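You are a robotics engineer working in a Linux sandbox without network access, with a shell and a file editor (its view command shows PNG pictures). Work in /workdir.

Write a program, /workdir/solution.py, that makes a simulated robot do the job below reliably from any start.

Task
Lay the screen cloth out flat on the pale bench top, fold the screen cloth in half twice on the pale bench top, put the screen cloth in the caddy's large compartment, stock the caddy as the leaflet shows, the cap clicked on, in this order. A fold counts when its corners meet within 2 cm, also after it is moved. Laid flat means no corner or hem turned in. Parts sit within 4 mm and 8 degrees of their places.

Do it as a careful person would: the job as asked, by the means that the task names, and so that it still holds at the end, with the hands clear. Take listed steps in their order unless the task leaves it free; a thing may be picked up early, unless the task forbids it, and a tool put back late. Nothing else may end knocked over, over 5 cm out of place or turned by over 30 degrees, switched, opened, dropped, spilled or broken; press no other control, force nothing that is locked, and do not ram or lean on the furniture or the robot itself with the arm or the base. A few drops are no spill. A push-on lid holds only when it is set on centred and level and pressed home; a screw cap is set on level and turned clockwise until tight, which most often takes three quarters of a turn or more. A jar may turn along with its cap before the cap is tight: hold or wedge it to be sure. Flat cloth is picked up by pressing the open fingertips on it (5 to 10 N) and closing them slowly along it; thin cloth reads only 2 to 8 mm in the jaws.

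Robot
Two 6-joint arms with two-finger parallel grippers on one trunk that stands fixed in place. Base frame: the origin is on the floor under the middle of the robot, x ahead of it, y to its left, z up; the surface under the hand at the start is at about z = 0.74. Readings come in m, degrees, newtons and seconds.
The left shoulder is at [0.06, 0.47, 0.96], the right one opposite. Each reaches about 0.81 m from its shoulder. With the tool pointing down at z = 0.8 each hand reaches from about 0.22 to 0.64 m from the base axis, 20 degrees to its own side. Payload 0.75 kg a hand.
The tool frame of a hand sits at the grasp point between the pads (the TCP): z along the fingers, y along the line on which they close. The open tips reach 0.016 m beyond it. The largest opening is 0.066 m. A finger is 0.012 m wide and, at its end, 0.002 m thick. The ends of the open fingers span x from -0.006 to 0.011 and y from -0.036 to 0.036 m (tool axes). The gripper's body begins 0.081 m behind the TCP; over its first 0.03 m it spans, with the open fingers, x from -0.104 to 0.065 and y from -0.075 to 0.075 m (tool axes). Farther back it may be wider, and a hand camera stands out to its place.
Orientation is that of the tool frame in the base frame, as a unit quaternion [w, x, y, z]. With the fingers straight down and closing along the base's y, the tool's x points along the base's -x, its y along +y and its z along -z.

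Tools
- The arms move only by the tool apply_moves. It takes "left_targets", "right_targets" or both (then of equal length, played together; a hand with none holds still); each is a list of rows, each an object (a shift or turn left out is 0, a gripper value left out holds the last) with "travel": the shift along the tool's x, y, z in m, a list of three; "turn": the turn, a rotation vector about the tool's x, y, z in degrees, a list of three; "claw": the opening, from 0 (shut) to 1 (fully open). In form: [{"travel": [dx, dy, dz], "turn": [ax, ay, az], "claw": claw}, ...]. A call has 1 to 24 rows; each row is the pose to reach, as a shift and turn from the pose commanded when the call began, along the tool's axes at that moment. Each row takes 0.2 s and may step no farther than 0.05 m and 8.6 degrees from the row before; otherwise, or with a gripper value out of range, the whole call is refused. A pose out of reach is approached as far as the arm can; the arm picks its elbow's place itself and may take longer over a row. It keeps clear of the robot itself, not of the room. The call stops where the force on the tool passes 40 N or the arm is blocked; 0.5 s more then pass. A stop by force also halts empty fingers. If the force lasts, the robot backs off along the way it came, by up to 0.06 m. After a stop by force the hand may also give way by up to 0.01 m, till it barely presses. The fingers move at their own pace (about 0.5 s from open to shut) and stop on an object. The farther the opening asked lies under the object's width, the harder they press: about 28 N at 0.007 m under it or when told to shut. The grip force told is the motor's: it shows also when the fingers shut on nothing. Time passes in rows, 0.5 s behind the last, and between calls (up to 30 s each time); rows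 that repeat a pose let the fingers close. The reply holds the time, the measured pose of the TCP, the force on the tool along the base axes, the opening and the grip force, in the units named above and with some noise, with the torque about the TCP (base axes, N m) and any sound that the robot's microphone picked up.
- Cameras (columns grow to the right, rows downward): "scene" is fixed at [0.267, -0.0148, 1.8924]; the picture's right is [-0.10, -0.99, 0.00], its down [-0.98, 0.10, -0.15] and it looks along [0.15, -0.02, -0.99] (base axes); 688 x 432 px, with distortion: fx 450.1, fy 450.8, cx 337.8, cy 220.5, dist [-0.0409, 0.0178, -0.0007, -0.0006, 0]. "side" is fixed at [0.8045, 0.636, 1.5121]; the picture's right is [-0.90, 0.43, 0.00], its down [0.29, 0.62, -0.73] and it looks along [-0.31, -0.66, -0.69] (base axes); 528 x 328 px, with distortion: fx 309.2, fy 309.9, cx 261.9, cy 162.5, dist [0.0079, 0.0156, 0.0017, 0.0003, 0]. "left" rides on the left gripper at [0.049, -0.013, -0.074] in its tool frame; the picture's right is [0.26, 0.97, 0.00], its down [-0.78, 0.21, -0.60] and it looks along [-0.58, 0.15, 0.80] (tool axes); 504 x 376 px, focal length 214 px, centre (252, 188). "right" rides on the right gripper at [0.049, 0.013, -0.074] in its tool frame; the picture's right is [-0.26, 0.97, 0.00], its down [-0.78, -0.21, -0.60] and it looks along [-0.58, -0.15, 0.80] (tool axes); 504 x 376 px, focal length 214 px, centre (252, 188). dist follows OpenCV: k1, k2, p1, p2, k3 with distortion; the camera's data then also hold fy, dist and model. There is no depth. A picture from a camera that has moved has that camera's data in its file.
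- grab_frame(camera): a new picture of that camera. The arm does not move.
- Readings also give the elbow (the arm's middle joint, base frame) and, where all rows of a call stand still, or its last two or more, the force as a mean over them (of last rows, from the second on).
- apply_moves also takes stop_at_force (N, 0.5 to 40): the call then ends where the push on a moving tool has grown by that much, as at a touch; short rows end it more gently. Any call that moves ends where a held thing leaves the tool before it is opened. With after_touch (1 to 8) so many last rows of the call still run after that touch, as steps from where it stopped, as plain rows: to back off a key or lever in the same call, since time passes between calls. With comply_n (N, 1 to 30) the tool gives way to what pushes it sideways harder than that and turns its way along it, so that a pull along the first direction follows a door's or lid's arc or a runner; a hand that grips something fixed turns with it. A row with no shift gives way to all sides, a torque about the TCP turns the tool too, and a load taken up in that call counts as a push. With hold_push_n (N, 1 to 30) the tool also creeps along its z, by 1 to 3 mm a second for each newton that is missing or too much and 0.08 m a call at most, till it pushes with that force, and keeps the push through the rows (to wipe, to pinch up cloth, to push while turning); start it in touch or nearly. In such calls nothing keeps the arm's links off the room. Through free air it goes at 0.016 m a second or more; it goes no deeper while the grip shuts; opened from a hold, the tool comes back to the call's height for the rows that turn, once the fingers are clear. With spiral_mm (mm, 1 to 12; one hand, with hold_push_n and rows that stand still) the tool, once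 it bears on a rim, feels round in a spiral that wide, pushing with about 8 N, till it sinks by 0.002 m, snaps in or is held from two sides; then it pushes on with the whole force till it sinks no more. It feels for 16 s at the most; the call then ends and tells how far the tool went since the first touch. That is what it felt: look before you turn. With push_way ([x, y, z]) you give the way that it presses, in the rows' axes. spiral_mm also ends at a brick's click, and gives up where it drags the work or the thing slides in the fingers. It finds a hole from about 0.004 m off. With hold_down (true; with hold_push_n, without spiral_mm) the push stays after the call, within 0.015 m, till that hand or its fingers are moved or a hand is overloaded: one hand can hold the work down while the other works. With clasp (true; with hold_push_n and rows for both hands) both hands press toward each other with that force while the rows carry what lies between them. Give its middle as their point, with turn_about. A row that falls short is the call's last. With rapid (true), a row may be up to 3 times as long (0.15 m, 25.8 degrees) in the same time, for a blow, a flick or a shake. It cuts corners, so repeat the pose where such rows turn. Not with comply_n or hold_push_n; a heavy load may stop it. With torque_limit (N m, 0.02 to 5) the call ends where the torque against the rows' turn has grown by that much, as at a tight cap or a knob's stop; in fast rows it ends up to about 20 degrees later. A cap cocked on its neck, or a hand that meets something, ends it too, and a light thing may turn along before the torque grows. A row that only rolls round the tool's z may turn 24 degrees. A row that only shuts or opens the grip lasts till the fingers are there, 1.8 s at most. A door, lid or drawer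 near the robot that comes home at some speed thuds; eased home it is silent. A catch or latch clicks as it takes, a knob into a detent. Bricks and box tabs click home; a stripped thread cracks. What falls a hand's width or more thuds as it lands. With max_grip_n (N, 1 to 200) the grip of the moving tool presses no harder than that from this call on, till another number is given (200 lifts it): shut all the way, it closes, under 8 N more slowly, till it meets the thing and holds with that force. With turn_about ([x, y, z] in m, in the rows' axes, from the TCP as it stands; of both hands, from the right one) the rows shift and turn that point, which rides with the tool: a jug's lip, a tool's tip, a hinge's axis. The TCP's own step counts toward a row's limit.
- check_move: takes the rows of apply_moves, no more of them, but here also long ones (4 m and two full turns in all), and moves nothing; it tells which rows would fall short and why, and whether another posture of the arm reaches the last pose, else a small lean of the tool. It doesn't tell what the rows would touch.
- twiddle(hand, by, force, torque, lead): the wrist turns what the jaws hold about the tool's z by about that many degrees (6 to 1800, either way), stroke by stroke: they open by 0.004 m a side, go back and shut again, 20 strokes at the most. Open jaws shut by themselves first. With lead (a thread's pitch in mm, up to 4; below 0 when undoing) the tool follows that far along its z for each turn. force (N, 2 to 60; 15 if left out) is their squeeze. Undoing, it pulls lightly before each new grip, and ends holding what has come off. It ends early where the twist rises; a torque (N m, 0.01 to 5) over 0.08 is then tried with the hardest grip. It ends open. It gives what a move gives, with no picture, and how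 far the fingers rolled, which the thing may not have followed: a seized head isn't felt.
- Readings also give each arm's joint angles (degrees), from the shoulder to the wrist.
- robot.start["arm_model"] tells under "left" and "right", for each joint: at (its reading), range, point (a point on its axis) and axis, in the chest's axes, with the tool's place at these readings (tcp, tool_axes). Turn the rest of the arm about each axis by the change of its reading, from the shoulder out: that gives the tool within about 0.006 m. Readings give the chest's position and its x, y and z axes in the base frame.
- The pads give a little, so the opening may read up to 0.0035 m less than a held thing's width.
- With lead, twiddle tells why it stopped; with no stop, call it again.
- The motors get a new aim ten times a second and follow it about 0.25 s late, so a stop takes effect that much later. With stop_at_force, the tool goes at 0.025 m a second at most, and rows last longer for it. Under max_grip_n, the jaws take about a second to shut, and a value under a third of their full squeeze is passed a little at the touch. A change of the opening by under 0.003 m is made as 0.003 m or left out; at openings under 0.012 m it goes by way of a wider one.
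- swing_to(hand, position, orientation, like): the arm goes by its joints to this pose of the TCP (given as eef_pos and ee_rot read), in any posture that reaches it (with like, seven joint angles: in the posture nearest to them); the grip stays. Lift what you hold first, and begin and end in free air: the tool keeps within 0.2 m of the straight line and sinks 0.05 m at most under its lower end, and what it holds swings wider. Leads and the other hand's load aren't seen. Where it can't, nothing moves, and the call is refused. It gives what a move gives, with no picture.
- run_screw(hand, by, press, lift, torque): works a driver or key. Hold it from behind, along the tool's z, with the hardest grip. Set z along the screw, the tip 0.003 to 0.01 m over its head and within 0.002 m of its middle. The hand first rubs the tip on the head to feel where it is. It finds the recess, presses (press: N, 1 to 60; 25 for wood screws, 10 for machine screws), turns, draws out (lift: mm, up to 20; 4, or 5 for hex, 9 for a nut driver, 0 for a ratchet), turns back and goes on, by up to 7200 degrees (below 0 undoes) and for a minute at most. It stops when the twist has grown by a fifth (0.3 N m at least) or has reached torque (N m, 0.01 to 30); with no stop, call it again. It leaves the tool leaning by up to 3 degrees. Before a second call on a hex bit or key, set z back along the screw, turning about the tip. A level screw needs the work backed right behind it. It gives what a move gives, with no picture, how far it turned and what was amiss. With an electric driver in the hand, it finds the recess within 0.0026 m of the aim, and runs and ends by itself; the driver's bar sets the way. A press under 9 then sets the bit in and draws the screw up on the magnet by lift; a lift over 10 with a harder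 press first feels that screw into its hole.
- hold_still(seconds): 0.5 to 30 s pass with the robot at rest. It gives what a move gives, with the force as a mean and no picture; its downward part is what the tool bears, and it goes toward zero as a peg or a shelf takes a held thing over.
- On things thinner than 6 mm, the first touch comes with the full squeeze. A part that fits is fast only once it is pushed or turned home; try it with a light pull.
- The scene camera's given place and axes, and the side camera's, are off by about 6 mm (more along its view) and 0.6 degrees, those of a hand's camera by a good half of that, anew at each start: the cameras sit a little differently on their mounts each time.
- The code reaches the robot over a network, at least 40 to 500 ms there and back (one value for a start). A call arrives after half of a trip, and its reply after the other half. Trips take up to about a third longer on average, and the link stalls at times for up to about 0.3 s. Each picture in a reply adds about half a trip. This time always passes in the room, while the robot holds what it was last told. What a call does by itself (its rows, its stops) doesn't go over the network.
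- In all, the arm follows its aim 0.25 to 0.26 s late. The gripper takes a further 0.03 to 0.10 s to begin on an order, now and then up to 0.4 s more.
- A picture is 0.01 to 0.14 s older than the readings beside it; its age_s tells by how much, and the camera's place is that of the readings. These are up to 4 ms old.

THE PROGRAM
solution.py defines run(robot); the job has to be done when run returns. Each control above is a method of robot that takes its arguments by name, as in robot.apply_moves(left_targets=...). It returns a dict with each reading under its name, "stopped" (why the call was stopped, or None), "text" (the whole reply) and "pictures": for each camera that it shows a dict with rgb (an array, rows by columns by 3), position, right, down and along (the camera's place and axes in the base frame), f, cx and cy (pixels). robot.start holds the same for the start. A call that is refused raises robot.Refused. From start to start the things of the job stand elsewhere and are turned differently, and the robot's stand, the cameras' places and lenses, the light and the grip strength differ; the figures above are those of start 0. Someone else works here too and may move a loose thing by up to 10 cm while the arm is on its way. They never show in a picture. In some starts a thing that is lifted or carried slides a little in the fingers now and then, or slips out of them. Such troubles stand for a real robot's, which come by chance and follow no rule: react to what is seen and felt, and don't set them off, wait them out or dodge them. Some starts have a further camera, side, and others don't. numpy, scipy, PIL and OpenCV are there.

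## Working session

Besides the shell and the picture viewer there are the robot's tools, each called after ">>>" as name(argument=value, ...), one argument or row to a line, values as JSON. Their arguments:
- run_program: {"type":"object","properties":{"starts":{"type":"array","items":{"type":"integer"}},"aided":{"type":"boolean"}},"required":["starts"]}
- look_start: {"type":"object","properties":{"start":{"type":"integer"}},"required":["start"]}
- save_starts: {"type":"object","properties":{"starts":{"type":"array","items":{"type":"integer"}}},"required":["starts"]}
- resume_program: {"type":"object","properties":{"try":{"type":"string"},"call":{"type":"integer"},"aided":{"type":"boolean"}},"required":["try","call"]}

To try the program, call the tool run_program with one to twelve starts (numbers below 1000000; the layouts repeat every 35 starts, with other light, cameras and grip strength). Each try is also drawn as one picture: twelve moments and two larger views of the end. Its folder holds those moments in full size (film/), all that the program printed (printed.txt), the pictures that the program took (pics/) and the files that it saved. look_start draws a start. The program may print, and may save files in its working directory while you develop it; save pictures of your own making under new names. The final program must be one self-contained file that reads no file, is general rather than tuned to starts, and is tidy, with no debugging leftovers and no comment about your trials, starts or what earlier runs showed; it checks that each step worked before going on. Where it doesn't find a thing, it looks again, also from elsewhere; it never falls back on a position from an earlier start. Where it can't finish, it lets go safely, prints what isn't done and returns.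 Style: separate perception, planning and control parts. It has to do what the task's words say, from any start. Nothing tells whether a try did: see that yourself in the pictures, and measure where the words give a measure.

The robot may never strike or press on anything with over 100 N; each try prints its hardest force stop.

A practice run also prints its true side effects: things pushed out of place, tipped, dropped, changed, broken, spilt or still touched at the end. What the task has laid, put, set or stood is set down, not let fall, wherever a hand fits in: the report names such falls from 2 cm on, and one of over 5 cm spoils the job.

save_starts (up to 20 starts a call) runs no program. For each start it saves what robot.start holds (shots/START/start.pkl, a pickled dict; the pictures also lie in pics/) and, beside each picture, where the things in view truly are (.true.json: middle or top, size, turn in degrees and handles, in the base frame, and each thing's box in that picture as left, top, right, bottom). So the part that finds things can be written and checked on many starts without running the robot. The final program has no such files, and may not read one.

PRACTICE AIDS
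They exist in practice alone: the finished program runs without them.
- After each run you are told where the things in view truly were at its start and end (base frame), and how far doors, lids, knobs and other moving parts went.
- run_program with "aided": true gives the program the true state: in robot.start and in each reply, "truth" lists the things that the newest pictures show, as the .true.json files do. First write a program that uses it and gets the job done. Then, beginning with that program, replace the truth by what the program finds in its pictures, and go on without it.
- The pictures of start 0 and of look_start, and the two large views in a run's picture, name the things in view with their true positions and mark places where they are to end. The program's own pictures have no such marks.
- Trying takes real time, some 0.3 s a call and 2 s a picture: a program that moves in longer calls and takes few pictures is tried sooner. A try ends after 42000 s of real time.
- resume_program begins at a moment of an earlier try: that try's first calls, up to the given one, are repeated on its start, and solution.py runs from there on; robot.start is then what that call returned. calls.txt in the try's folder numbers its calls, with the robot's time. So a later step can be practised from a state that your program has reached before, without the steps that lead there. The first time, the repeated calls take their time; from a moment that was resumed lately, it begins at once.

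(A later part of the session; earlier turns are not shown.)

```bash
cd /workdir/runs; for d in 113_*; do echo $d; awk '/\] bottle /{f=1} f&&/bottle |above|sunk|in_seat|press|NOTE/{print} /STOCKED pump/{f=0}' $d/log.txt | cut -c1-170; done
```

```text
113_start171
[100 t228] bottle [598.8, -358.9, 846.5] 0.50 tilt 0.1 TRUE([602.0, -358.0] foot 744.0 tilt 0)
[106 t238] above [-1.7, 0.5, 2.1] TRUE([601.0, -358.0] foot 849.0 tilt 0)
[107 t240] sunk 0.009 [3.1, 0.2, -2.6] [2.2 0.6 6.8] TRUE([606.0, -358.0] foot 842.0 tilt 9)
[110 t242] bottle [599.2, -359.1, 846.4] 0.49 tilt 0.2 TRUE([603.0, -358.0] foot 744.0 tilt 0)
[116 t254] above [-2.0, -0.7, 3.7] TRUE([601.0, -359.0] foot 850.0 tilt 2)
[117 t256] sunk 0.009 [2.0, 0.6, -4.3] [0.1 0.  1.9] TRUE([600.0, -359.0] foot 839.0 tilt 15)
[120 t258] bottle [600.2, -359.0, 847.2] 0.53 tilt 0.8 TRUE([603.0, -358.0] foot 744.0 tilt 0)
[126 t270] above [-2.3, 2.3, 3.6] TRUE([602.0, -356.0] foot 851.0 tilt 0)
[127 t272] sunk 0.009 [2.9, 1.0, -1.7] [ 2.6  0.3 12.2] TRUE([605.0, -355.0] foot 846.0 tilt 4)
[130 t274] bottle [599.2, -359.2, 847.1] 0.47 tilt 0.4 TRUE([603.0, -358.0] foot 744.0 tilt 0)
[136 t287] above [-1.5, -3.4, 2.0] TRUE([602.0, -361.0] foot 848.0 tilt 3)
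[137 t288] sunk 0.009 [2.8, -0.3, 0.5] [ 1.9 -0.1 15.3] TRUE([605.0, -361.0] foot 848.0 tilt 1)
[140 t290] bottle [599.7, -358.7, 846.7] 0.48 tilt 0.4 TRUE([603.0, -358.0] foot 744.0 tilt 0)
[146 t302] above [1.0, 1.4, 1.1] TRUE([605.0, -356.0] foot 848.0 tilt 1)
[147 t303] sunk 0.009 [1.6, 0.8, -0.3] [ 7.3  2.  13.2] TRUE([607.0, -356.0] foot 846.0 tilt 4)
[150 t305] bottle [600.1, -359.0, 847.6] 0.51 tilt 0.7 TRUE([603.0, -358.0] foot 744.0 tilt 0)
[156 t317] above [0.4, 3.2, 2.2] TRUE([605.0, -355.0] foot 850.0 tilt 2)
[157 t318] sunk 0.009 [3.2, 0.2, -0.4] [ 4.9  0.9 14.3] TRUE([608.0, -355.0] foot 847.0 tilt 2)
[160 t321] bottle [599.7, -359.0, 846.4] 0.48 tilt 0.4 TRUE([603.0, -358.0] foot 744.0 tilt 0)
[166 t332] above [1.7, -2.7, 0.8] TRUE([605.0, -361.0] foot 848.0 tilt 1)
[167 t334] sunk 0.009 [2.5, 0.7, -0.3] [-4.2  0.3 10.2] TRUE([607.0, -360.0] foot 847.0 tilt 2)
[170 t336] bottle [600.4, -359.1, 846.5] 0.49 tilt 0.7 TRUE([603.0, -358.0] foot 744.0 tilt 0)
[176 t347] above [-3.7, 2.3, 3.1] TRUE([600.0, -356.0] foot 850.0 tilt 1)
[177 t349] sunk 0.009 [3.3, -0.6, 0.8] [ 1.   0.8 15.4] TRUE([602.0, -356.0] foot 848.0 tilt 2)
[180 t351] bottle [599.8, -359.1, 847.1] 0.52 tilt 0.3 TRUE([603.0, -359.0] foot 744.0 tilt 0)
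[186 t362] above [-3.1, -4.1, 3.1] TRUE([600.0, -362.0] foot 851.0 tilt 1)
[187 t364] sunk 0.009 [2.7, 0.9, -0.4] [ 1.2  1.4 13.3] TRUE([602.0, -361.0] foot 847.0 tilt 2)
[220 t422] bottle [600.7, -359.4, 847.3] 0.52 tilt 1.1 TRUE([603.0, -359.0] foot 744.0 tilt 0)
[226 t433] above [-0.8, -0.1, 3.1] TRUE([604.0, -359.0] foot 851.0 tilt 0)
[227 t434] sunk 0.009 [-0.2, -0.6, -8.7] [0.9 1.2 1.7] TRUE([604.0, -359.0] foot 839.0 tilt 1)
[231 t438] in_seat pump cap [1.2, 0.3, 0.1] tilt 0.8 score 0.75 TRUE([604.0, -359.0] foot 837.0 tilt 0)
[238 t447] press 0.01 [-1.2, 3.0, 1.6] [8.  1.9 5.6] TRUE([603.0, -359.0] foot 837.0 tilt 1)
[239 t449] press 0.018 [-1.3, 2.9, 1.4] [7.8 2.1 8.8] TRUE([603.0, -359.0] foot 837.0 tilt 0)
[240 t450] press 0.026 [-1.5, 2.8, 1.3] [ 6.1  2.7 12.8] TRUE([603.0, -359.0] foot 837.0 tilt 1)
[241 t451] press 0.034 [-2.0, 4.0, 0.9] [ 5.6  1.1 17.1] TRUE([603.0, -359.0] foot 836.0 tilt 3)
[242 t451] NOTE apply_moves heard: snap STOPPED None {'heard': 'snap'}
[242 t452] press 0.042 [-0.5, 3.0, 0.2] [ 5.1  2.  24.4] TRUE([603.0, -359.0] foot 836.0 tilt 0)
113_start175
[130 t266] bottle [601.1, -363.4, 849.0] 0.52 tilt 0.4 TRUE([603.0, -359.0] foot 744.0 tilt 0)
[136 t277] above [-0.5, 0.1, 4.5] TRUE([603.0, -360.0] foot 852.0 tilt 0)
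[137 t278] sunk 0.009 [0.2, -0.2, -10.1] [2.2 0.5 1.8] TRUE([603.0, -360.0] foot 837.0 tilt 1)
[141 t282] in_seat pump cap [-0.5, 0.1, 0.1] tilt 0.1 score 0.77 TRUE([603.0, -359.0] foot 837.0 tilt 0)
[148 t291] press 0.01 [-1.8, -0.0, 0.8] [10.3  3.2  1.7] TRUE([602.0, -360.0] foot 837.0 tilt 1)
[149 t292] press 0.018 [-2.1, 0.1, 0.6] [9.1 2.3 7.9] TRUE([602.0, -360.0] foot 837.0 tilt 1)
[150 t293] press 0.026 [-2.7, -0.2, 0.4] [ 8.1  2.  10.7] TRUE([601.0, -360.0] foot 837.0 tilt 2)
[151 t294] press 0.034 [-2.5, -0.3, -0.0] [ 8.   2.2 13.5] TRUE([602.0, -360.0] foot 836.0 tilt 3)
[152 t294] NOTE apply_moves heard: snap STOPPED None {'heard': 'snap'}
[152 t295] press 0.042 [-2.1, 0.0, -0.5] [ 6.4  1.  18.3] TRUE([602.0, -360.0] foot 836.0 tilt 1)
113_start500
[108 t222] bottle [598.1, -360.6, 846.3] 0.53 tilt 0.4 TRUE([603.0, -358.0] foot 744.0 tilt 0)
[114 t233] above [-0.5, -0.3, 3.8] TRUE([603.0, -359.0] foot 851.0 tilt 1)
[115 t234] sunk 0.009 [0.9, 0.5, -7.0] [0.  0.  1.4] TRUE([604.0, -358.0] foot 841.0 tilt 1)
[119 t238] in_seat pump cap [-1.0, 0.4, 0.2] tilt 0.4 score 0.76 TRUE([603.0, -358.0] foot 837.0 tilt 0)
[126 t246] press 0.01 [-0.3, -0.2, 0.5] [8.7 1.6 2.4] TRUE([603.0, -358.0] foot 837.0 tilt 1)
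[127 t248] press 0.018 [0.0, -0.1, 0.3] [6.8 0.7 7.2] TRUE([603.0, -358.0] foot 837.0 tilt 0)
[128 t249] press 0.026 [-0.2, -0.2, 0.1] [ 4.2  0.8 12. ] TRUE([603.0, -358.0] foot 837.0 tilt 0)
[129 t250] press 0.034 [-0.3, -0.1, -0.0] [ 4.2  1.4 16.7] TRUE([602.0, -358.0] foot 837.0 tilt 0)
[130 t250] NOTE apply_moves heard: snap STOPPED None {'heard': 'snap'}
[130 t251] press 0.042 [0.1, -0.3, -1.0] [ 4.7  1.  22.2] TRUE([603.0, -359.0] foot 836.0 tilt 0)
113_start501
[119 t294] bottle [602.9, -309.5, 847.3] 0.56 tilt 0.4 TRUE([603.0, -308.0] foot 744.0 tilt 0)
[125 t307] above [-1.5, -0.4, 2.6] TRUE([603.0, -309.0] foot 849.0 tilt 0)
[126 t309] sunk 0.009 [1.6, 0.3, -5.0] [1.9 1.3 2.3] TRUE([605.0, -308.0] foot 841.0 tilt 1)
[130 t314] in_seat pump cap [0.0, 0.3, 0.4] tilt 0.3 score 0.77 TRUE([604.0, -309.0] foot 837.0 tilt 0)
[137 t327] press 0.01 [0.5, -1.0, 0.7] [9.6 3.8 4. ] TRUE([603.0, -309.0] foot 837.0 tilt 0)
[138 t328] press 0.018 [0.3, -1.2, 0.5] [7.7 2.7 9.2] TRUE([603.0, -309.0] foot 837.0 tilt 1)
[139 t330] press 0.026 [-0.3, -1.8, 0.3] [ 6.7  1.1 11.6] TRUE([603.0, -309.0] foot 836.0 tilt 2)
[140 t330] NOTE apply_moves heard: snap STOPPED None {'heard': 'snap'}
[140 t331] press 0.034 [0.1, -1.7, -0.2] [ 6.9  1.4 16.2] TRUE([603.0, -309.0] foot 836.0 tilt 1)
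113_start502
[125 t276] bottle [600.2, -362.6, 847.0] 0.52 tilt 0.4 TRUE([602.0, -358.0] foot 744.0 tilt 0)
[131 t288] above [-1.0, -0.9, 2.8] TRUE([602.0, -360.0] foot 850.0 tilt 0)
[132 t290] sunk 0.009 [1.7, 0.8, -6.4] [3.2 1.  6.9] TRUE([605.0, -358.0] foot 839.0 tilt 9)
[136 t294] in_seat pump cap [-0.9, 0.4, 0.4] tilt 0.4 score 0.77 TRUE([602.0, -359.0] foot 837.0 tilt 0)
[143 t304] press 0.01 [-0.5, -0.4, 0.9] [8.2 1.  5. ] TRUE([602.0, -358.0] foot 837.0 tilt 0)
[144 t305] press 0.018 [-0.6, -0.5, 0.8] [7.1 2.2 9.6] TRUE([602.0, -358.0] foot 837.0 tilt 0)
[145 t306] press 0.026 [-0.8, -0.5, 0.9] [ 5.9  0.9 13.6] TRUE([602.0, -358.0] foot 837.0 tilt 1)
[146 t308] press 0.034 [-0.3, -0.3, 0.9] [ 4.4  1.5 18.2] TRUE([602.0, -358.0] foot 837.0 tilt 0)
[147 t308] NOTE apply_moves heard: snap STOPPED None {'heard': 'snap'}
[147 t309] press 0.042 [0.6, -0.4, -0.3] [ 4.9  1.5 24. ] TRUE([603.0, -358.0] foot 836.0 tilt 0)
113_start503
[134 t266] bottle [604.1, -403.4, 849.4] 0.55 tilt 1.4 TRUE([603.0, -410.0] foot 744.0 tilt 0)
[140 t276] above [0.1, -1.6, 2.7] TRUE([605.0, -412.0] foot 850.0 tilt 1)
[141 t278] sunk 0.009 [1.3, 0.0, -2.7] [2.2 0.7 8.8] TRUE([606.0, -410.0] foot 844.0 tilt 6)
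[144 t280] bottle [603.7, -403.3, 848.5] 0.51 tilt 0.7 TRUE([603.0, -410.0] foot 744.0 tilt 0)
[150 t291] above [-2.8, -0.8, 1.4] TRUE([602.0, -411.0] foot 848.0 tilt 1)
[151 t292] sunk 0.009 [2.9, 0.8, 0.1] [ 5.2  1.4 12.7] TRUE([604.0, -410.0] foot 846.0 tilt 4)
[154 t294] bottle [603.7, -403.0, 849.7] 0.52 tilt 0.8 TRUE([603.0, -409.0] foot 744.0 tilt 0)
[160 t304] above [-1.9, 2.8, 1.4] TRUE([602.0, -407.0] foot 849.0 tilt 3)
[161 t306] sunk 0.009 [2.0, 2.4, -0.9] [ 0.9  0.1 11.2] TRUE([605.0, -406.0] foot 848.0 tilt 1)
[164 t308] bottle [603.8, -403.2, 849.0] 0.54 tilt 1.5 TRUE([603.0, -409.0] foot 744.0 tilt 0)
[170 t319] above [-1.4, -3.1, 2.0] TRUE([604.0, -413.0] foot 849.0 tilt 2)
[171 t320] sunk 0.009 [4.2, 0.4, 0.5] [ 0.5  0.8 13.6] TRUE([608.0, -412.0] foot 848.0 tilt 2)
[174 t323] bottle [603.5, -402.4, 849.1] 0.53 tilt 1.1 TRUE([603.0, -409.0] foot 744.0 tilt 0)
[180 t334] above [1.3, 1.4, 3.0] TRUE([607.0, -408.0] foot 849.0 tilt 5)
[181 t335] sunk 0.009 [2.0, 0.5, 0.2] [0.3 0.8 9.8] TRUE([610.0, -408.0] foot 847.0 tilt 4)
[184 t337] bottle [603.0, -403.0, 848.9] 0.53 tilt 0.8 TRUE([603.0, -409.0] foot 744.0 tilt 0)
[190 t347] above [0.7, 3.7, 3.3] TRUE([605.0, -406.0] foot 850.0 tilt 1)
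[191 t348] sunk 0.009 [4.1, -0.0, -0.4] [ 1.9  0.  12.5] TRUE([609.0, -406.0] foot 847.0 tilt 4)
[194 t350] bottle [603.4, -403.6, 849.0] 0.54 tilt 0.7 TRUE([603.0, -409.0] foot 744.0 tilt 0)
[200 t360] above [0.9, -3.4, 0.3] TRUE([605.0, -414.0] foot 848.0 tilt 2)
[201 t361] sunk 0.009 [2.5, -0.4, -0.1] [-7.9 -1.7 12. ] TRUE([608.0, -414.0] foot 847.0 tilt 3)
[204 t364] bottle [603.1, -402.2, 849.0] 0.52 tilt 0.8 TRUE([603.0, -409.0] foot 744.0 tilt 0)
[210 t374] above [-3.5, 4.6, 3.7] TRUE([602.0, -405.0] foot 851.0 tilt 3)
[211 t376] sunk 0.009 [3.8, 0.4, 0.1] [-0.9  0.1 12.5] TRUE([604.0, -406.0] foot 848.0 tilt 2)
[214 t378] bottle [605.0, -402.3, 849.1] 0.54 tilt 1.8 TRUE([603.0, -409.0] foot 744.0 tilt 0)
[220 t388] above [-4.1, -4.6, 1.2] TRUE([603.0, -414.0] foot 848.0 tilt 3)
[221 t389] sunk 0.009 [4.0, -0.4, 0.6] [ 1.1 -0.5 11.3] TRUE([607.0, -413.0] foot 847.0 tilt 2)
[250 t434] bottle [603.3, -402.8, 849.0] 0.54 tilt 0.7 TRUE([603.0, -409.0] foot 744.0 tilt 0)
[256 t444] above [0.5, -1.0, 1.4] TRUE([605.0, -411.0] foot 849.0 tilt 1)
[257 t446] sunk 0.009 [0.5, 1.3, -4.2] [-0.3  0.5  2.5] TRUE([604.0, -409.0] foot 843.0 tilt 1)
[260 t448] bottle [603.4, -402.8, 849.1] 0.55 tilt 0.8 TRUE([603.0, -409.0] foot 744.0 tilt 0)
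[266 t458] above [-4.5, 0.4, 0.7] TRUE([600.0, -409.0] foot 848.0 tilt 0)
[267 t459] sunk 0.009 [3.7, 0.6, 0.3] [-3.3 -0.4  8.8] TRUE([605.0, -409.0] foot 847.0 tilt 1)
[270 t462] bottle [603.2, -402.3, 849.0] 0.55 tilt 1.2 TRUE([603.0, -409.0] foot 744.0 tilt 0)
[276 t471] above [-0.7, 2.5, 2.7] TRUE([603.0, -407.0] foot 850.0 tilt 0)
[277 t472] sunk 0.009 [4.0, -0.3, 0.3] [ 2.8  0.6 12.9] TRUE([606.0, -407.0] foot 848.0 tilt 1)
[280 t474] bottle [603.2, -403.5, 849.0] 0.55 tilt 0.5 TRUE([603.0, -409.0] foot 744.0 tilt 0)
[286 t483] above [-0.4, -2.1, 2.4] TRUE([603.0, -412.0] foot 850.0 tilt 1)
[287 t485] sunk 0.009 [2.3, 0.8, 0.2] [-3.9  0.2  8.5] TRUE([606.0, -411.0] foot 848.0 tilt 1)
[290 t487] bottle [603.5, -402.1, 849.0] 0.55 tilt 1.0 TRUE([603.0, -409.0] foot 744.0 tilt 0)
[296 t496] above [2.5, 0.4, 3.5] TRUE([607.0, -409.0] foot 851.0 tilt 2)
[297 t497] sunk 0.009 [2.3, -0.5, -0.8] [ 1.1  0.7 10. ] TRUE([609.0, -409.0] foot 847.0 tilt 3)
[300 t499] bottle [602.7, -402.8, 848.5] 0.54 tilt 0.5 TRUE([603.0, -409.0] foot 744.0 tilt 0)
[306 t508] above [-0.7, 2.6, 1.5] TRUE([604.0, -407.0] foot 847.0 tilt 5)
[307 t510] sunk 0.009 [3.3, -1.2, -0.2] [ 0.5 -0.1  8.4] TRUE([609.0, -408.0] foot 846.0 tilt 5)
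[310 t512] bottle [603.5, -403.7, 849.2] 0.55 tilt 1.0 TRUE([603.0, -409.0] foot 744.0 tilt 0)
[316 t521] above [2.4, -2.5, 2.6] TRUE([607.0, -413.0] foot 851.0 tilt 2)
[317 t522] sunk 0.009 [4.3, 0.6, -1.2] [-1.6  1.1 10.7] TRUE([610.0, -413.0] foot 848.0 tilt 2)
[320 t524] bottle [601.2, -402.7, 849.2] 0.55 tilt 0.9 TRUE([603.0, -409.0] foot 744.0 tilt 0)
[326 t534] above [-3.8, 2.4, 2.8] TRUE([599.0, -407.0] foot 850.0 tilt 3)
[327 t535] sunk 0.009 [3.9, -0.0, 0.2] [ 2.3 -0.5 11.7] TRUE([602.0, -407.0] foot 848.0 tilt 2)
[330 t538] bottle [603.7, -403.2, 848.6] 0.55 tilt 0.8 TRUE([603.0, -409.0] foot 744.0 tilt 0)
[336 t546] above [-3.1, -3.1, 3.9] TRUE([602.0, -413.0] foot 850.0 tilt 3)
[337 t548] sunk 0.009 [4.0, 0.8, 0.9] [-0.7  0.7 12.4] TRUE([605.0, -413.0] foot 848.0 tilt 2)
[375 t614] bottle [603.8, -402.7, 849.0] 0.56 tilt 0.9 TRUE([603.0, -409.0] foot 744.0 tilt 0)
[381 t623] above [-0.9, -1.1, 2.3] TRUE([603.0, -411.0] foot 850.0 tilt 0)
[382 t624] sunk 0.009 [4.7, -1.3, 0.1] [ 1.9 -0.7  9.2] TRUE([608.0, -411.0] foot 848.0 tilt 1)
[385 t627] bottle [603.5, -402.7, 849.0] 0.54 tilt 0.8 TRUE([603.0, -409.0] foot 744.0 tilt 0)
[391 t636] above [-2.2, 0.2, 5.4] TRUE([602.0, -409.0] foot 852.0 tilt 3)
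[392 t637] sunk 0.009 [3.1, 0.4, 0.6] [ 1.2  0.  11.3] TRUE([605.0, -409.0] foot 848.0 tilt 1)
[395 t639] bottle [603.5, -403.0, 849.5] 0.56 tilt 0.8 TRUE([603.0, -409.0] foot 744.0 tilt 0)
[401 t649] above [0.2, 2.4, 1.1] TRUE([605.0, -407.0] foot 849.0 tilt 2)
[402 t650] sunk 0.009 [3.6, 0.6, -0.3] [0.6 0.2 6.9] TRUE([607.0, -407.0] foot 848.0 tilt 1)
[405 t652] bottle [603.6, -402.6, 849.0] 0.54 tilt 0.9 TRUE([603.0, -409.0] foot 744.0 tilt 0)
[411 t661] above [-0.1, -2.8, 3.5] TRUE([605.0, -412.0] foot 850.0 tilt 2)
[412 t663] sunk 0.009 [4.2, 0.6, 0.3] [-2.1 -0.2 10.1] TRUE([608.0, -410.0] foot 848.0 tilt 2)
[415 t665] bottle [603.3, -402.2, 849.2] 0.56 tilt 1.1 TRUE([603.0, -409.0] foot 744.0 tilt 0)
[421 t674] above [1.0, 0.1, 2.7] TRUE([606.0, -409.0] foot 849.0 tilt 4)
[422 t675] sunk 0.009 [2.1, 0.0, -0.9] [ 0.1  0.2 10.1] TRUE([609.0, -409.0] foot 845.0 tilt 7)
[425 t677] bottle [603.2, -402.5, 849.0] 0.55 tilt 1.0 TRUE([603.0, -409.0] foot 744.0 tilt 0)
[431 t687] above [1.8, 2.9, 2.8] TRUE([606.0, -406.0] foot 851.0 tilt 1)
[432 t688] sunk 0.009 [3.5, 0.5, -0.7] [ 0.5  0.  11.4] TRUE([608.0, -406.0] foot 848.0 tilt 2)
113_start504
[155 t326] bottle [600.5, -364.6, 845.5] 0.55 tilt 1.1 TRUE([604.0, -359.0] foot 744.0 tilt 0)
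[161 t338] above [-3.2, -0.9, 1.2] TRUE([603.0, -360.0] foot 847.0 tilt 0)
[162 t339] sunk 0.009 [2.8, 0.4, -5.8] [1.6 1.1 2.5] TRUE([608.0, -358.0] foot 839.0 tilt 7)
[166 t343] in_seat pump cap [0.4, -0.1, 0.3] tilt 0.2 score 0.75 TRUE([603.0, -359.0] foot 837.0 tilt 0)
[173 t353] press 0.01 [0.6, 0.9, 1.7] [7.8 1.8 4.8] TRUE([603.0, -359.0] foot 837.0 tilt 0)
[174 t354] press 0.018 [0.6, 1.0, 1.6] [6.6 1.5 8.8] TRUE([603.0, -359.0] foot 837.0 tilt 0)
[175 t356] press 0.026 [0.3, 0.7, 1.4] [ 5.4  1.2 13.6] TRUE([603.0, -359.0] foot 837.0 tilt 0)
[176 t357] press 0.034 [0.6, 0.8, 1.2] [ 4.8  1.5 17.3] TRUE([603.0, -358.0] foot 837.0 tilt 0)
[177 t357] NOTE apply_moves heard: snap STOPPED None {'heard': 'snap'}
[177 t358] press 0.042 [1.8, 0.6, 0.2] [ 3.7  0.6 26.4] TRUE([604.0, -359.0] foot 836.0 tilt 1)
113_start505
[108 t226] bottle [602.3, -355.7, 845.1] 0.53 tilt 0.5 TRUE([602.0, -358.0] foot 744.0 tilt 0)
[114 t237] above [-0.3, 0.0, 3.3] TRUE([604.0, -359.0] foot 851.0 tilt 0)
[115 t239] sunk 0.009 [0.9, 0.8, -6.8] [-0.2  0.5  4.6] TRUE([604.0, -358.0] foot 839.0 tilt 10)
[119 t242] in_seat pump cap [1.3, 1.1, 5.5] tilt 7.3 score 0.75 TRUE([604.0, -358.0] foot 839.0 tilt 9)
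[121 t245] in_seat pump cap [1.7, 0.6, 4.2] tilt 7.1 score 0.75 TRUE([604.0, -358.0] foot 839.0 tilt 9)
[123 t250] in_seat pump cap [1.0, 1.4, 5.8] tilt 6.7 score 0.76 TRUE([604.0, -358.0] foot 839.0 tilt 9)
[134 t266] press 0.01 [1.1, -0.3, -4.0] [10.3  3.4  0.3] TRUE([603.0, -358.0] foot 837.0 tilt 0)
[135 t267] press 0.018 [1.2, -0.5, -4.2] [9.  1.6 5. ] TRUE([603.0, -358.0] foot 837.0 tilt 0)
[136 t268] press 0.026 [1.1, -0.6, -4.5] [8.6 1.6 8.6] TRUE([602.0, -358.0] foot 837.0 tilt 0)
[137 t270] press 0.034 [2.0, -0.9, -4.9] [ 7.1  2.5 12.9] TRUE([602.0, -359.0] foot 836.0 tilt 3)
[138 t270] NOTE apply_moves heard: snap STOPPED None {'heard': 'snap'}
[138 t271] press 0.042 [1.4, -0.8, -5.3] [ 6.4  1.1 17.2] TRUE([603.0, -359.0] foot 836.0 tilt 0)
113_start506
[104 t228] bottle [606.4, -410.3, 845.8] 0.58 tilt 0.8 TRUE([603.0, -409.0] foot 744.0 tilt 0)
[110 t239] above [-0.3, -0.4, 2.7] TRUE([605.0, -410.0] foot 848.0 tilt 4)
[111 t240] sunk 0.009 [1.1, 0.6, -7.1] [ 0.4 -0.6  2.5] TRUE([606.0, -409.0] foot 837.0 tilt 7)
[115 t244] in_seat pump cap [0.0, -0.4, 1.0] tilt 1.2 score 0.78 TRUE([603.0, -409.0] foot 837.0 tilt 0)
[122 t253] press 0.01 [-0.6, -0.1, 0.8] [9.1 1.1 3.2] TRUE([603.0, -409.0] foot 837.0 tilt 0)
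[123 t254] press 0.018 [-0.8, -0.1, 1.1] [7.9 1.8 8.1] TRUE([603.0, -409.0] foot 837.0 tilt 0)
[124 t255] press 0.026 [-0.7, -0.1, 1.1] [ 8.3  0.7 11. ] TRUE([603.0, -409.0] foot 837.0 tilt 0)
[125 t257] press 0.034 [-1.0, 0.0, 0.6] [ 5.5  0.3 15.2] TRUE([603.0, -409.0] foot 836.0 tilt 1)
[126 t257] NOTE apply_moves heard: snap STOPPED None {'heard': 'snap'}
[126 t258] press 0.042 [0.7, -0.2, -0.1] [ 3.8  1.4 23.7] TRUE([603.0, -409.0] foot 836.0 tilt 0)
113_start507
[104 t242] bottle [603.0, -307.4, 847.4] 0.54 tilt 0.8 TRUE([603.0, -309.0] foot 744.0 tilt 0)
[110 t254] above [-2.0, -0.5, 0.4] TRUE([602.0, -309.0] foot 847.0 tilt 1)
[111 t256] sunk 0.009 [0.4, 0.5, -10.0] [8.3 2.6 8.3] TRUE([604.0, -308.0] foot 837.0 tilt 0)
[115 t260] in_seat pump cap [-0.1, 0.8, 0.1] tilt 0.3 score 0.76 TRUE([603.0, -309.0] foot 837.0 tilt 0)
[122 t271] press 0.01 [-1.5, 0.1, 0.5] [9.3 3.2 4.6] TRUE([604.0, -309.0] foot 837.0 tilt 0)
[123 t272] press 0.018 [-1.4, 0.1, 0.4] [7.  2.3 9.2] TRUE([604.0, -309.0] foot 837.0 tilt 0)
[124 t274] press 0.026 [-1.9, 0.3, 0.0] [ 6.4  2.2 13.3] TRUE([603.0, -309.0] foot 837.0 tilt 1)
[125 t275] press 0.034 [-2.2, 0.2, -0.4] [ 4.7  2.1 16.7] TRUE([604.0, -309.0] foot 836.0 tilt 3)
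[126 t275] NOTE apply_moves heard: snap STOPPED None {'heard': 'snap'}
[126 t277] press 0.042 [-1.6, 0.1, -0.7] [ 5.5  2.1 20.9] TRUE([603.0, -309.0] foot 836.0 tilt 0)
113_start508
[82 t204] bottle [648.9, -307.0, 847.6] 0.56 tilt 0.8 TRUE([653.0, -309.0] foot 744.0 tilt 0)
[88 t217] above [-1.3, 0.2, -0.5] TRUE([653.0, -308.0] foot 847.0 tilt 0)
[89 t219] sunk 0.009 [0.8, 0.3, -4.5] [3.1 0.4 1.9] TRUE([655.0, -308.0] foot 843.0 tilt 1)
[92 t221] bottle [648.6, -306.7, 847.2] 0.55 tilt 0.4 TRUE([653.0, -309.0] foot 744.0 tilt 0)
[98 t234] above [-5.0, -1.5, 1.6] TRUE([650.0, -310.0] foot 849.0 tilt 0)
[99 t236] sunk 0.009 [3.8, 0.9, -2.2] [ 2.5 -0.1  4.9] TRUE([655.0, -308.0] foot 845.0 tilt 5)
[102 t238] bottle [648.5, -306.8, 847.6] 0.55 tilt 0.5 TRUE([653.0, -309.0] foot 744.0 tilt 0)
[108 t251] above [-0.9, 2.9, 3.2] TRUE([653.0, -305.0] foot 851.0 tilt 1)
[109 t252] sunk 0.009 [0.2, -1.6, -8.8] [0.5 0.5 2.2] TRUE([653.0, -308.0] foot 839.0 tilt 2)
[113 t257] in_seat pump cap [-0.2, 1.0, -0.0] tilt 0.8 score 0.79 TRUE([653.0, -309.0] foot 837.0 tilt 0)
[120 t268] press 0.01 [-1.4, -0.3, 0.3] [12.3  3.5  4.5] TRUE([652.0, -309.0] foot 837.0 tilt 1)
[121 t270] press 0.018 [-1.1, -0.3, 0.1] [7.4 1.6 7.7] TRUE([652.0, -309.0] foot 837.0 tilt 1)
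[122 t271] press 0.026 [-1.8, -0.5, -0.3] [ 8.5  3.2 11.1] TRUE([652.0, -309.0] foot 836.0 tilt 3)
[123 t271] NOTE apply_moves heard: snap STOPPED None {'heard': 'snap'}
[123 t272] press 0.034 [-2.4, -0.7, -0.9] [ 9.4  2.4 14.6] TRUE([651.0, -309.0] foot 836.0 tilt 2)
113_start509
[120 t260] bottle [606.3, -406.7, 847.3] 0.50 tilt 0.5 TRUE([602.0, -409.0] foot 744.0 tilt 0)
[126 t270] above [-0.9, -0.2, 4.4] TRUE([603.0, -408.0] foot 851.0 tilt 0)
[127 t271] sunk 0.009 [2.3, -0.0, -5.2] [5.3 0.4 8.1] TRUE([606.0, -408.0] foot 838.0 tilt 15)
[131 t275] in_seat pump cap [1.1, 0.3, 0.6] tilt 0.4 score 0.56 TRUE([605.0, -409.0] foot 839.0 tilt 12)
[133 t278] in_seat pump cap [3.9, -0.2, 1.3] tilt 10.7 score 0.73 TRUE([605.0, -409.0] foot 839.0 tilt 12)
[135 t283] in_seat pump cap [2.8, 0.0, 4.5] tilt 10.3 score 0.74 TRUE([605.0, -409.0] foot 839.0 tilt 12)
[137 t289] in_seat pump cap [4.7, 0.8, 0.8] tilt 14.1 score 0.74 TRUE([605.0, -409.0] foot 839.0 tilt 12)
```

```bash
cd /workdir/dev; rm -f ../view/a.png; ls ../runs/113_start509 | tail -32; python3 z.py 3 '113_start509/s12[03]_*.jpg' '113_start509/s13*_seat.jpg'
```

```text
k116_held.pkl
k120_held.pkl
k123_held.pkl
log.txt
pics
printed.txt
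q0086.pkl
q0131.pkl
q0133.pkl
q0135.pkl
q0137.pkl
ready.pkl
s052_held.jpg
s054_held.jpg
s056_held.jpg
s072_held.jpg
s075_held.jpg
s075_socket.jpg
s077_held.jpg
s086_seat.jpg
s095_held.jpg
s097_held.jpg
s099_held.jpg
s116_held.jpg
s120_bottle.jpg
s120_held.jpg
s123_held.jpg
s131_seat.jpg
s133_seat.jpg
s135_seat.jpg
s137_seat.jpg
solution.py
```

View /workdir/view/a.png

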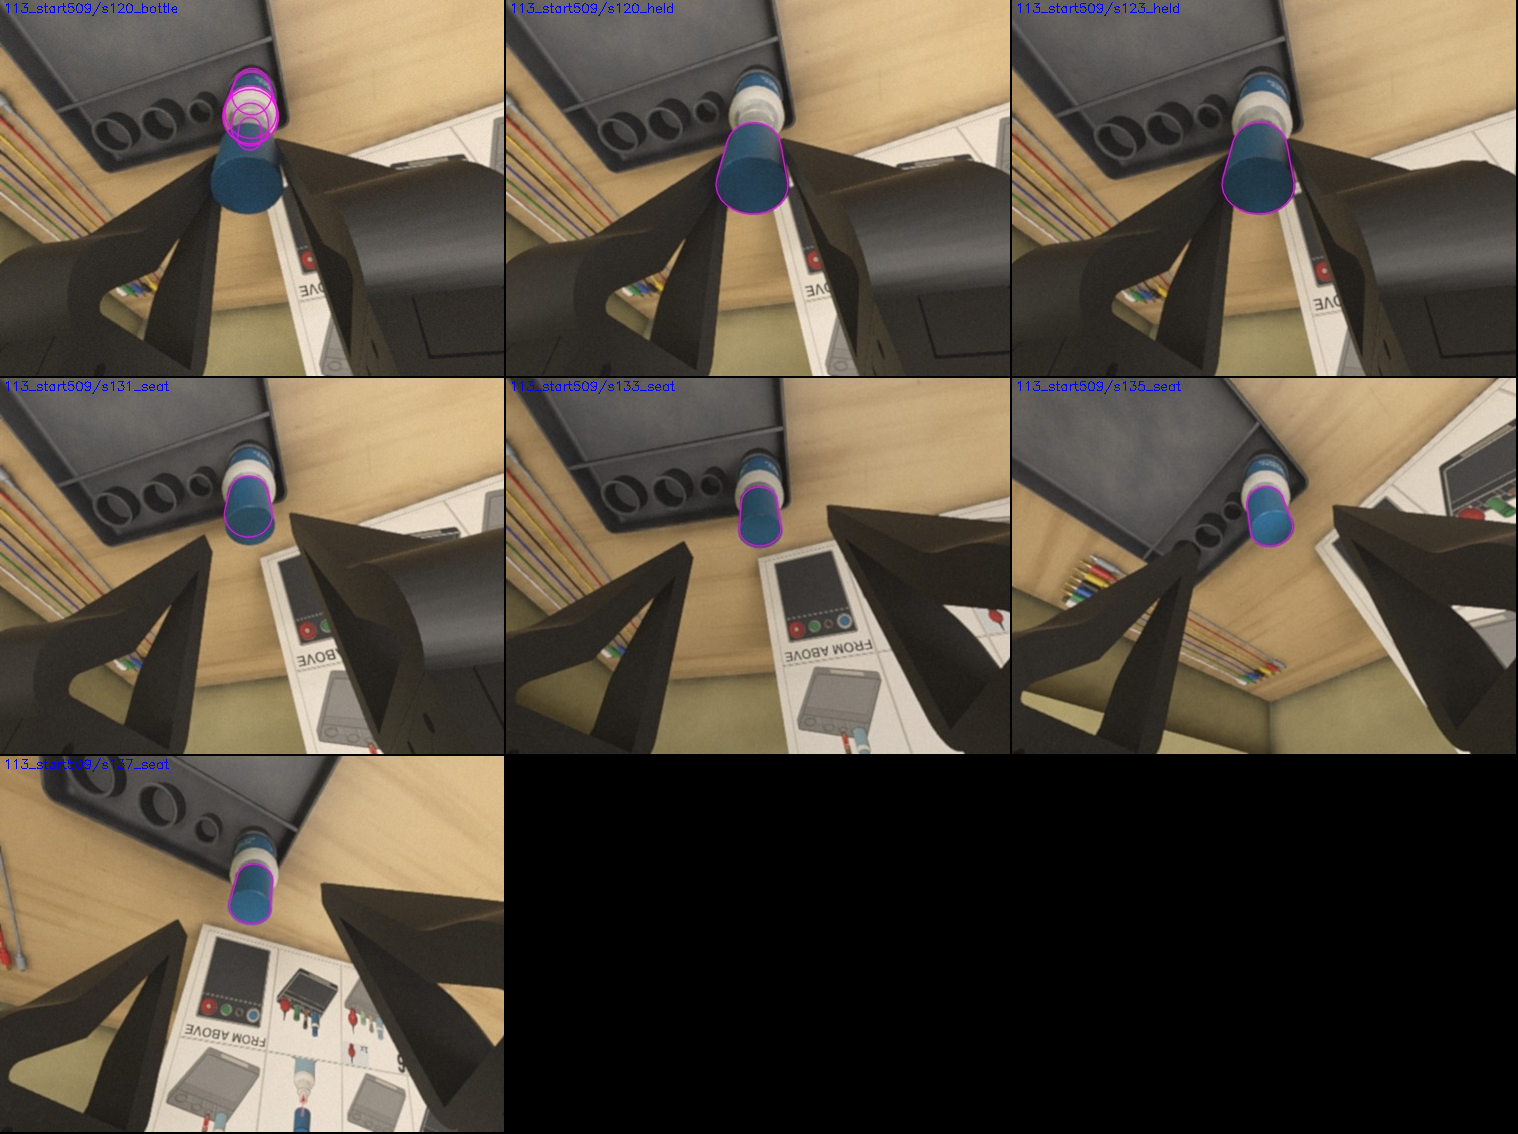

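```bash
cd /workdir; cat src/50_control.py; grep -n "def pose_to_put" -A14 src/32_plan_parts.py; grep -rn "spiral" runs/*/solution.py -l | head -3
```

```text
# ======================================================================================
# Control: soft arms that follow true poses
# ======================================================================================

ROW_TIME, ROWS_PER_CALL = 0.2, 24
ROW_SHIFT, ROW_TURN = 0.048, 8.2


def quaternion(axes):
    x, y, z, w = Rotation.from_matrix(axes).as_quat()
    return [float(w), float(x), float(y), float(z)]


def eased(count):
    """Shares of a way after each of count rows, with a soft start and stop."""
    t = np.arange(1, count + 1) / count
    return t - 0.6 * np.sin(2 * np.pi * t) / (2 * np.pi)


def rows_needed(start, goal, speed):
    turn = np.degrees(length(turn_vector(start.axes.T @ goal.axes)))
    return int(np.ceil(1.6 * max(length(goal.place - start.place) / (speed * ROW_TIME), turn / 7.0, 0.6)))


def straight(start, goal, speed=0.15, count=None):
    """Poses that take the fingertips along a straight line."""
    turn = turn_vector(start.axes.T @ goal.axes)
    return [Pose.with_tip(start.tip + t * (goal.tip - start.tip), start.axes @ turn_matrix(t * turn))
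            for t in eased(count or rows_needed(start, goal, speed))]


def around(side, start, goal, speed=0.2):
    """Poses that take the hand round its shoulder, never twisting the wrist past its stop."""
    def coordinates(pose):
        reach = pose.place - SHOULDER[side]
        axes = rot_z(-heading(reach)) @ pose.axes
        axis = np.cross(-UP, axes[:, 2])
        lean = unit(axis) * np.arctan2(length(axis), -axes[2, 2])
        twist = heading((turn_matrix(-lean) @ axes @ FINGERS_DOWN)[:, 0])
        return np.r_[heading(reach), length(reach[:2]), reach[2], twist, lean]

    def pose_at(c):
        return Pose(SHOULDER[side] + at_height(c[1] * direction(c[0]), c[2]),
                    rot_z(c[0]) @ turn_matrix(c[4:]) @ rot_z(c[3]) @ FINGERS_DOWN)

    first, change = coordinates(start), coordinates(goal) - coordinates(start)
    fine = [pose_at(first + t * change) for t in np.linspace(0, 1, 9)]
    count = int(np.ceil(sum(rows_needed(a, b, speed) - 0.5 for a, b in zip(fine, fine[1:]))))
    return [pose_at(first + t * change) for t in eased(count)]


class Arm:
    """One arm: its errors, where it was told to be, and where the motors say it is."""

    def __init__(self, side):
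        self.side, self.errors = side, ArmErrors(side)
        self.joints = self.command = self.aim = None
        self.way, self.trim = np.ones(6), np.zeros(6)
        self.width = self.opening = FULL_OPENING
        self.force, self.in_step, self.misses = np.zeros(3), False, 0

    def update(self, reply):
        w, x, y, z = reply[self.side + "_ee_rot"]
        read = Pose(np.array(reply[self.side + "_eef_pos"]), Rotation.from_quat([x, y, z, w]).as_matrix())
        self.joints, self.width = inverse(self.side, read), reply[self.side + "_gripper_width"]
        self.force = np.array(reply.get(self.side + "_mean force", reply[self.side + "_contact_force"]))

    @property
    def pose(self):
        return self.errors.true_pose(self.joints)

    @property
    def goal(self):
        return self.errors.true_pose(self.aim)

    @property
    def held_up(self):
        """By how much something keeps the fingertips above their goal."""
        return self.pose.tip[2] - self.goal.tip[2]

    def lag(self):
        """By how much each joint stays off its command, from weight and from friction."""
        shoulder, elbow, wrist = gravity_levers(self.aim)
        sag = np.array([0, 3.0 * shoulder, 1.6 * elbow, 0, 1.2 * wrist, 0])
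        friction = np.array([0.13, 0.17 + 1.7 * shoulder, 0.45, 0.08, 0.2, 0.18])
        return sag - friction * self.way + self.trim

    def command_for(self, pose):
        """Take aim at a true pose and give the pose to command for it."""
        aim = self.errors.motor_angles(pose)
        self.way = np.clip(self.way + (aim - self.aim) / 0.08, -1, 1)
        self.aim = aim
        return forward(self.side, aim - self.lag())

    def lost_command(self):
        """After a stop, the commanded pose is the measured one."""
        self.aim, self.way, self.in_step = self.joints.copy(), np.zeros(6), False
        self.command = forward(self.side, self.aim)


class Rig:
    """The robot: moves in true poses, and pictures with true camera poses."""

    def __init__(self, robot):
        self.robot, self.arms = robot, {side: Arm(side) for side in SIDES}
        self.scene_pose, self.reply, self.heard = None, None, ""
        self.take(robot.start)
        for arm in self.arms.values():
            arm.lost_command()

    def take(self, reply):
        self.reply, self.heard = reply, self.heard + str(reply.get("heard") or "")
        for arm in self.arms.values():
            arm.update(reply)
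        return reply

    @property
    def errors(self):
        return {side: arm.errors for side, arm in self.arms.items()}

    @property
    def goals(self):
        return {side: arm.goal for side, arm in self.arms.items()}

    def swing(self, side, pose):
        """Go to a pose through free air, if there is a way; this also makes the commanded pose known exactly."""
        arm = self.arms[side]
        before = arm.command, arm.aim, arm.way, arm.trim, False
        for short in (0.0, 0.01, 0.03):
            arm.trim, arm.in_step = np.zeros(6), True
            arm.command = arm.command_for(pose.shifted(short * unit(SHOULDER[side] - pose.place)))
            try:
                if self.take(self.robot.swing_to(hand=side, position=arm.command.place.tolist(),
                                                 orientation=quaternion(arm.command.axes)))["stopped"]:
                    arm.lost_command()
                return
            except self.robot.Refused:
                log('REFUSED swing', side, traceback.format_exc()[-300:])  #D
                arm.command, arm.aim, arm.way, arm.trim, arm.in_step = before

    def play(self, paths, openings=None, **options):
        """Follow a list of true poses with each hand named; openings gives widths, one or one a row."""
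        openings = openings or {}
        count = max([len(path) for path in paths.values()] + [np.size(widths) for widths in openings.values()])
        padded = lambda items: list(items) + [items[-1]] * (count - len(items))
        sides = [side for side in SIDES if side in paths or side in openings]
        commands = {side: [self.arms[side].command_for(pose) for pose in padded(paths[side])] if side in paths
                    else [self.arms[side].command] * count for side in sides}
        widths = {side: padded(np.atleast_1d(openings[side])) for side in openings}
        steps, last = [], {side: self.arms[side].command for side in sides}
        for i in range(count):
            pieces = max(self.pieces(last[side], commands[side][i]) for side in sides)
            for k in range(1, pieces + 1):
                steps.append({side: (self.between(last[side], commands[side][i], k / pieces),
                                     widths[side][i] if side in widths else None) for side in sides})
            last = {side: commands[side][i] for side in sides}
        size = int(np.ceil(len(steps) / np.ceil(len(steps) / ROWS_PER_CALL)))
        for first in range(0, len(steps), size):
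            chunk = steps[first:first + size]
            rows = {side + "_targets": [self.row(self.arms[side], *step[side]) for step in chunk] for side in sides}
            reply = self.take(self.robot.apply_moves(**rows, **options))
            for side in sides:
                self.arms[side].command, width = chunk[-1][side]
                if width is not None:
                    self.arms[side].opening = width
                if reply["stopped"]:
                    self.arms[side].lost_command()
            if reply["stopped"]:
                break
        return reply

    @staticmethod
    def pieces(start, goal):
        turn = np.degrees(length(turn_vector(start.axes.T @ goal.axes)))
        return int(max(length(goal.place - start.place) / ROW_SHIFT, turn / ROW_TURN)) + 1

    @staticmethod
    def between(start, goal, share):
        return Pose(start.place + share * (goal.place - start.place),
                    start.axes @ turn_matrix(share * turn_vector(start.axes.T @ goal.axes)))

    @staticmethod
    def row(arm, pose, width):
        row = {"travel": arm.command.local(pose.place).tolist(),
               "turn": np.degrees(turn_vector(arm.command.axes.T @ pose.axes)).tolist()}
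        if width is not None:
            row["claw"] = float(np.clip(width / FULL_OPENING, 0, 1))
        return row

    def move(self, side, *poses, speed=0.15, opening=None, **options):
        """Go straight through the poses, one after the other."""
        stations = [self.arms[side].goal, *poses]
        path = [pose for a, b in zip(stations, stations[1:]) for pose in straight(a, b, speed)]
        return self.play({side: path}, None if opening is None else {side: opening}, **options)

    def glide(self, goals, speed=0.15, openings=None, **options):
        """Take each hand named straight to its goal, all in the same time."""
        count = max(rows_needed(self.arms[side].goal, goal, speed) for side, goal in goals.items())
        return self.play({side: straight(self.arms[side].goal, goal, count=count) for side, goal in goals.items()},
                         openings, **options)

    def travel(self, goals, speed=0.25, openings=None):
        """Take each hand named round its shoulder to its goal, clear of the other arm."""
        paths = transit(self.goals, goals, speed)
        if paths is None:
            for side, path in ways_home(self.goals, speed):
                self.play({side: path})
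            paths = transit(self.goals, goals, speed)
        if paths is None:
            raise Mishap("the arms are in each other's way")
        return self.play(paths, openings)

    def resume(self, side):
        """After a stop or a move that fell short, make the commanded pose known again."""
        self.swing(side, self.arms[side].pose.shifted(UP * 0.01))

    def withdraw(self, side):
        """Draw the hand back along its fingers to a safe height."""
        arm = self.arms[side]
        if arm.pose.tip[2] < SAFE_Z - 0.018:
            self.move(side, backed_off(self.goals, side))
        if not arm.in_step or length(arm.pose.tip - arm.goal.tip) > 0.006:
            self.resume(side)
            if arm.pose.tip[2] < SAFE_Z - 0.018:
                self.move(side, backed_off(self.goals, side))

    def stow(self, *sides):
        for side in sides:
            self.withdraw(side)
        away = [side for side in sides if length(self.arms[side].goal.place - stowed(side).place) > 0.02]
        if away:
            self.travel({side: stowed(side) for side in away}, speed=0.3)
        for side in sides:
            if not self.arms[side].in_step:
                self.swing(side, stowed(side))

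    def fetch(self, side, pose, opening):
        """Bring one empty hand to a pose in free air, with the other out of the way."""
        self.stow(*(other for other in SIDES if other != side))
        self.withdraw(side)
        self.travel({side: pose}, openings={side: opening})
        self.withdraw(side)

    def settle(self, side, tolerance=0.001, tries=3):
        """Trim the command until the hand is at its goal, unless it is so far off that something must be in its way."""
        arm = self.arms[side]
        for _ in range(tries):
            if not tolerance < length(arm.pose.tip - arm.goal.tip) < 0.009:
                break
            error = arm.aim - arm.joints
            turned = (error * arm.way < 0) & (abs(error) > 0.1)
            arm.trim -= np.where(turned, 0.0, error * (abs(error) > 0.03))
            arm.way = np.where(turned, np.sign(error), arm.way)
            self.play({side: [arm.goal] * 2})

    def ease_down(self, side, pose, tries=3):
        """Come down to a pose in free air by small steps, trimming the command after each; anew if the hand ends well off it."""
        arm = self.arms[side]
        for height in (0.007, 0.0035, 0.0):
            self.play({side: straight(arm.goal, pose.shifted(UP * height), speed=0.04) + [pose.shifted(UP * height)]})
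            arm.trim -= np.clip(0.8 * (arm.aim - arm.joints), -0.4, 0.4)
        if tries > 1 and length(arm.pose.tip - pose.tip) > 0.004:
            log('ease again', mm(arm.pose.tip - pose.tip), arm.trim.round(2), (arm.aim - arm.joints).round(2))  #D
            self.move(side, pose.shifted(UP * 0.013), speed=0.04)
            self.ease_down(side, pose, tries - 1)

    def grip(self, openings, rows=3, **options):
        """Take the fingers of each hand named to a width, evenly over some rows."""
        widths = {side: np.linspace(self.arms[side].width, width, rows + 1)[1:] for side, width in openings.items()}
        return self.play({}, widths, **options)

    def look(self, camera, frames=1):
        pictures = [self.robot.grab_frame(camera=camera)["pictures"][camera] for _ in range(frames)]
        view = View({**pictures[-1], "rgb": np.mean([picture["rgb"] for picture in pictures], axis=0, dtype=np.float32)})
        if camera in SIDES:
            axes = view.pose.axes @ CAMERA_AXES[camera].T
            view.joints = inverse(camera, Pose(view.pose.place - axes @ CAMERA_PLACE[camera], axes))
            arm = self.arms[camera]
            view.pose, view.hidden = arm.errors.camera_pose(view.joints), finger_mask(view, arm.errors.camera_on_hand(), arm.width)
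        elif self.scene_pose is not None:
            view.pose = self.scene_pose
        return view
124:def pose_to_put(hand, held, goal, yaw):
125-    """The hand's pose that brings the part it holds upright to a goal, with the fingers closing across the yaw."""
126-    across = unit(np.cross(hand.axes[:, 1], held.axis))
127-    now = np.array([across, np.cross(held.axis, across), held.axis]).T
128-    axes = rot_z(yaw) @ now.T @ hand.axes
129-    return Pose(goal.foot - axes @ hand.local(held.foot), axes)
130-
131-
132-def level_path(side, start, goal, vias, speed=0.16):
133-    """Poses that turn only about the upright while the hand goes by way of some places."""
134-    swivel = lambda pose: wrap(heading(pose.axes[:, 1]) - 90 - heading(pose.place - SHOULDER[side]))
135-    turn = swivel(goal) - swivel(start) + heading(goal.place - SHOULDER[side]) - heading(start.place - SHOULDER[side])
136-    places = np.array([start.place, *vias, goal.place])
137-    way = np.r_[0, np.cumsum(length(np.diff(places, axis=0)) + 1e-6)]
138-    rest = turn_vector((rot_z(turn) @ start.axes).T @ goal.axes)
runs/032_start13/solution.py
runs/032_start2/solution.py
runs/032_start27/solution.py
```

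```bash
cd /workdir/runs; python3 - <<'EOF'
import glob,re,collections
for d in sorted(glob.glob('113_*')):
    part=None; out=collections.Counter()
    for l in open(d+'/log.txt'):
        m=re.search(r'\] take (\w+ \w+) (\w+)',l)
        if m: part=m.group(1)
        if '] above' in l: out[part]+=1
        if 'MISHAP' in l: out[l.split('MISHAP')[1].strip()]+=1
    print(d,dict(out))
EOF
tail -5 113_start503/log.txt | cut -c1-200; ls 113_start503 | head -5
```

```text
113_start171 {'screen cleaner': 1, 'pump cap': 10, 'the pump cap does not go in': 1, 'dusting brush': 1, 'swab tube': 1, 'air bulb': 1}
113_start175 {'screen cleaner': 1, 'pump cap': 1, 'dusting brush': 1, 'swab tube': 1, 'air bulb': 1}
113_start500 {'screen cleaner': 1, 'pump cap': 1, 'the dusting brush has moved': 1, 'dusting brush': 1, 'swab tube': 3, 'air bulb': 1}
113_start501 {'screen cleaner': 1, 'the pump cap is not in the fingers': 1, 'pump cap': 1, 'dusting brush': 1, 'swab tube': 1, 'air bulb': 3}
113_start502 {'screen cleaner': 1, 'pump cap': 1, 'dusting brush': 1, 'swab tube': 1, 'air bulb': 1}
113_start503 {'screen cleaner': 1, 'pump cap': 24, 'the pump cap does not go in': 2, 'the pump cap is not in the fingers': 1}
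113_start504 {'screen cleaner': 1, 'pump cap': 1, 'dusting brush': 1, 'swab tube': 1, 'air bulb': 1}
113_start505 {'screen cleaner': 1, 'pump cap': 1, 'dusting brush': 1, 'swab tube': 1, 'air bulb': 1}
113_start506 {'screen cleaner': 1, 'pump cap': 1, 'dusting brush': 1, 'swab tube': 1, 'air bulb': 1}
113_start507 {'screen cleaner': 1, 'pump cap': 1, 'dusting brush': 3, 'swab tube': 2, 'air bulb': 1}
113_start508 {'screen cleaner': 1, 'pump cap': 3, 'dusting brush': 1, 'swab tube': 2, 'air bulb': 1}
113_start509 {'screen cleaner': 1, 'pump cap': 1}
[425 t677] inspect shift [0.6, 0.4, -0.5] tilt 6.9 score 0.71 foot [601.8, -402.6, 879.3] w 0.0257 TRUE([605.0, -410.0] foot 876.0 tilt 8)
[425 t677] bottle [603.2, -402.5, 849.0] 0.55 tilt 1.0 TRUE([603.0, -409.0] foot 744.0 tilt 0)
[428 t682] inspect shift [0.2, -0.2, 0.9] tilt 0.2 score 0.70 foot [604.6, -402.2, 864.9] w 0.0257 TRUE([606.0, -409.0] foot 863.0 tilt 1)
[431 t687] above [1.8, 2.9, 2.8] TRUE([606.0, -406.0] foot 851.0 tilt 1)
[432 t688] sunk 0.009 [3.5, 0.5, -0.7] [ 0.5  0.  11.4] TRUE([608.0, -406.0] foot 848.0 tilt 2)
k055_held.pkl
k057_held.pkl
k059_held.pkl
k081_held.pkl
k084_held.pkl
```

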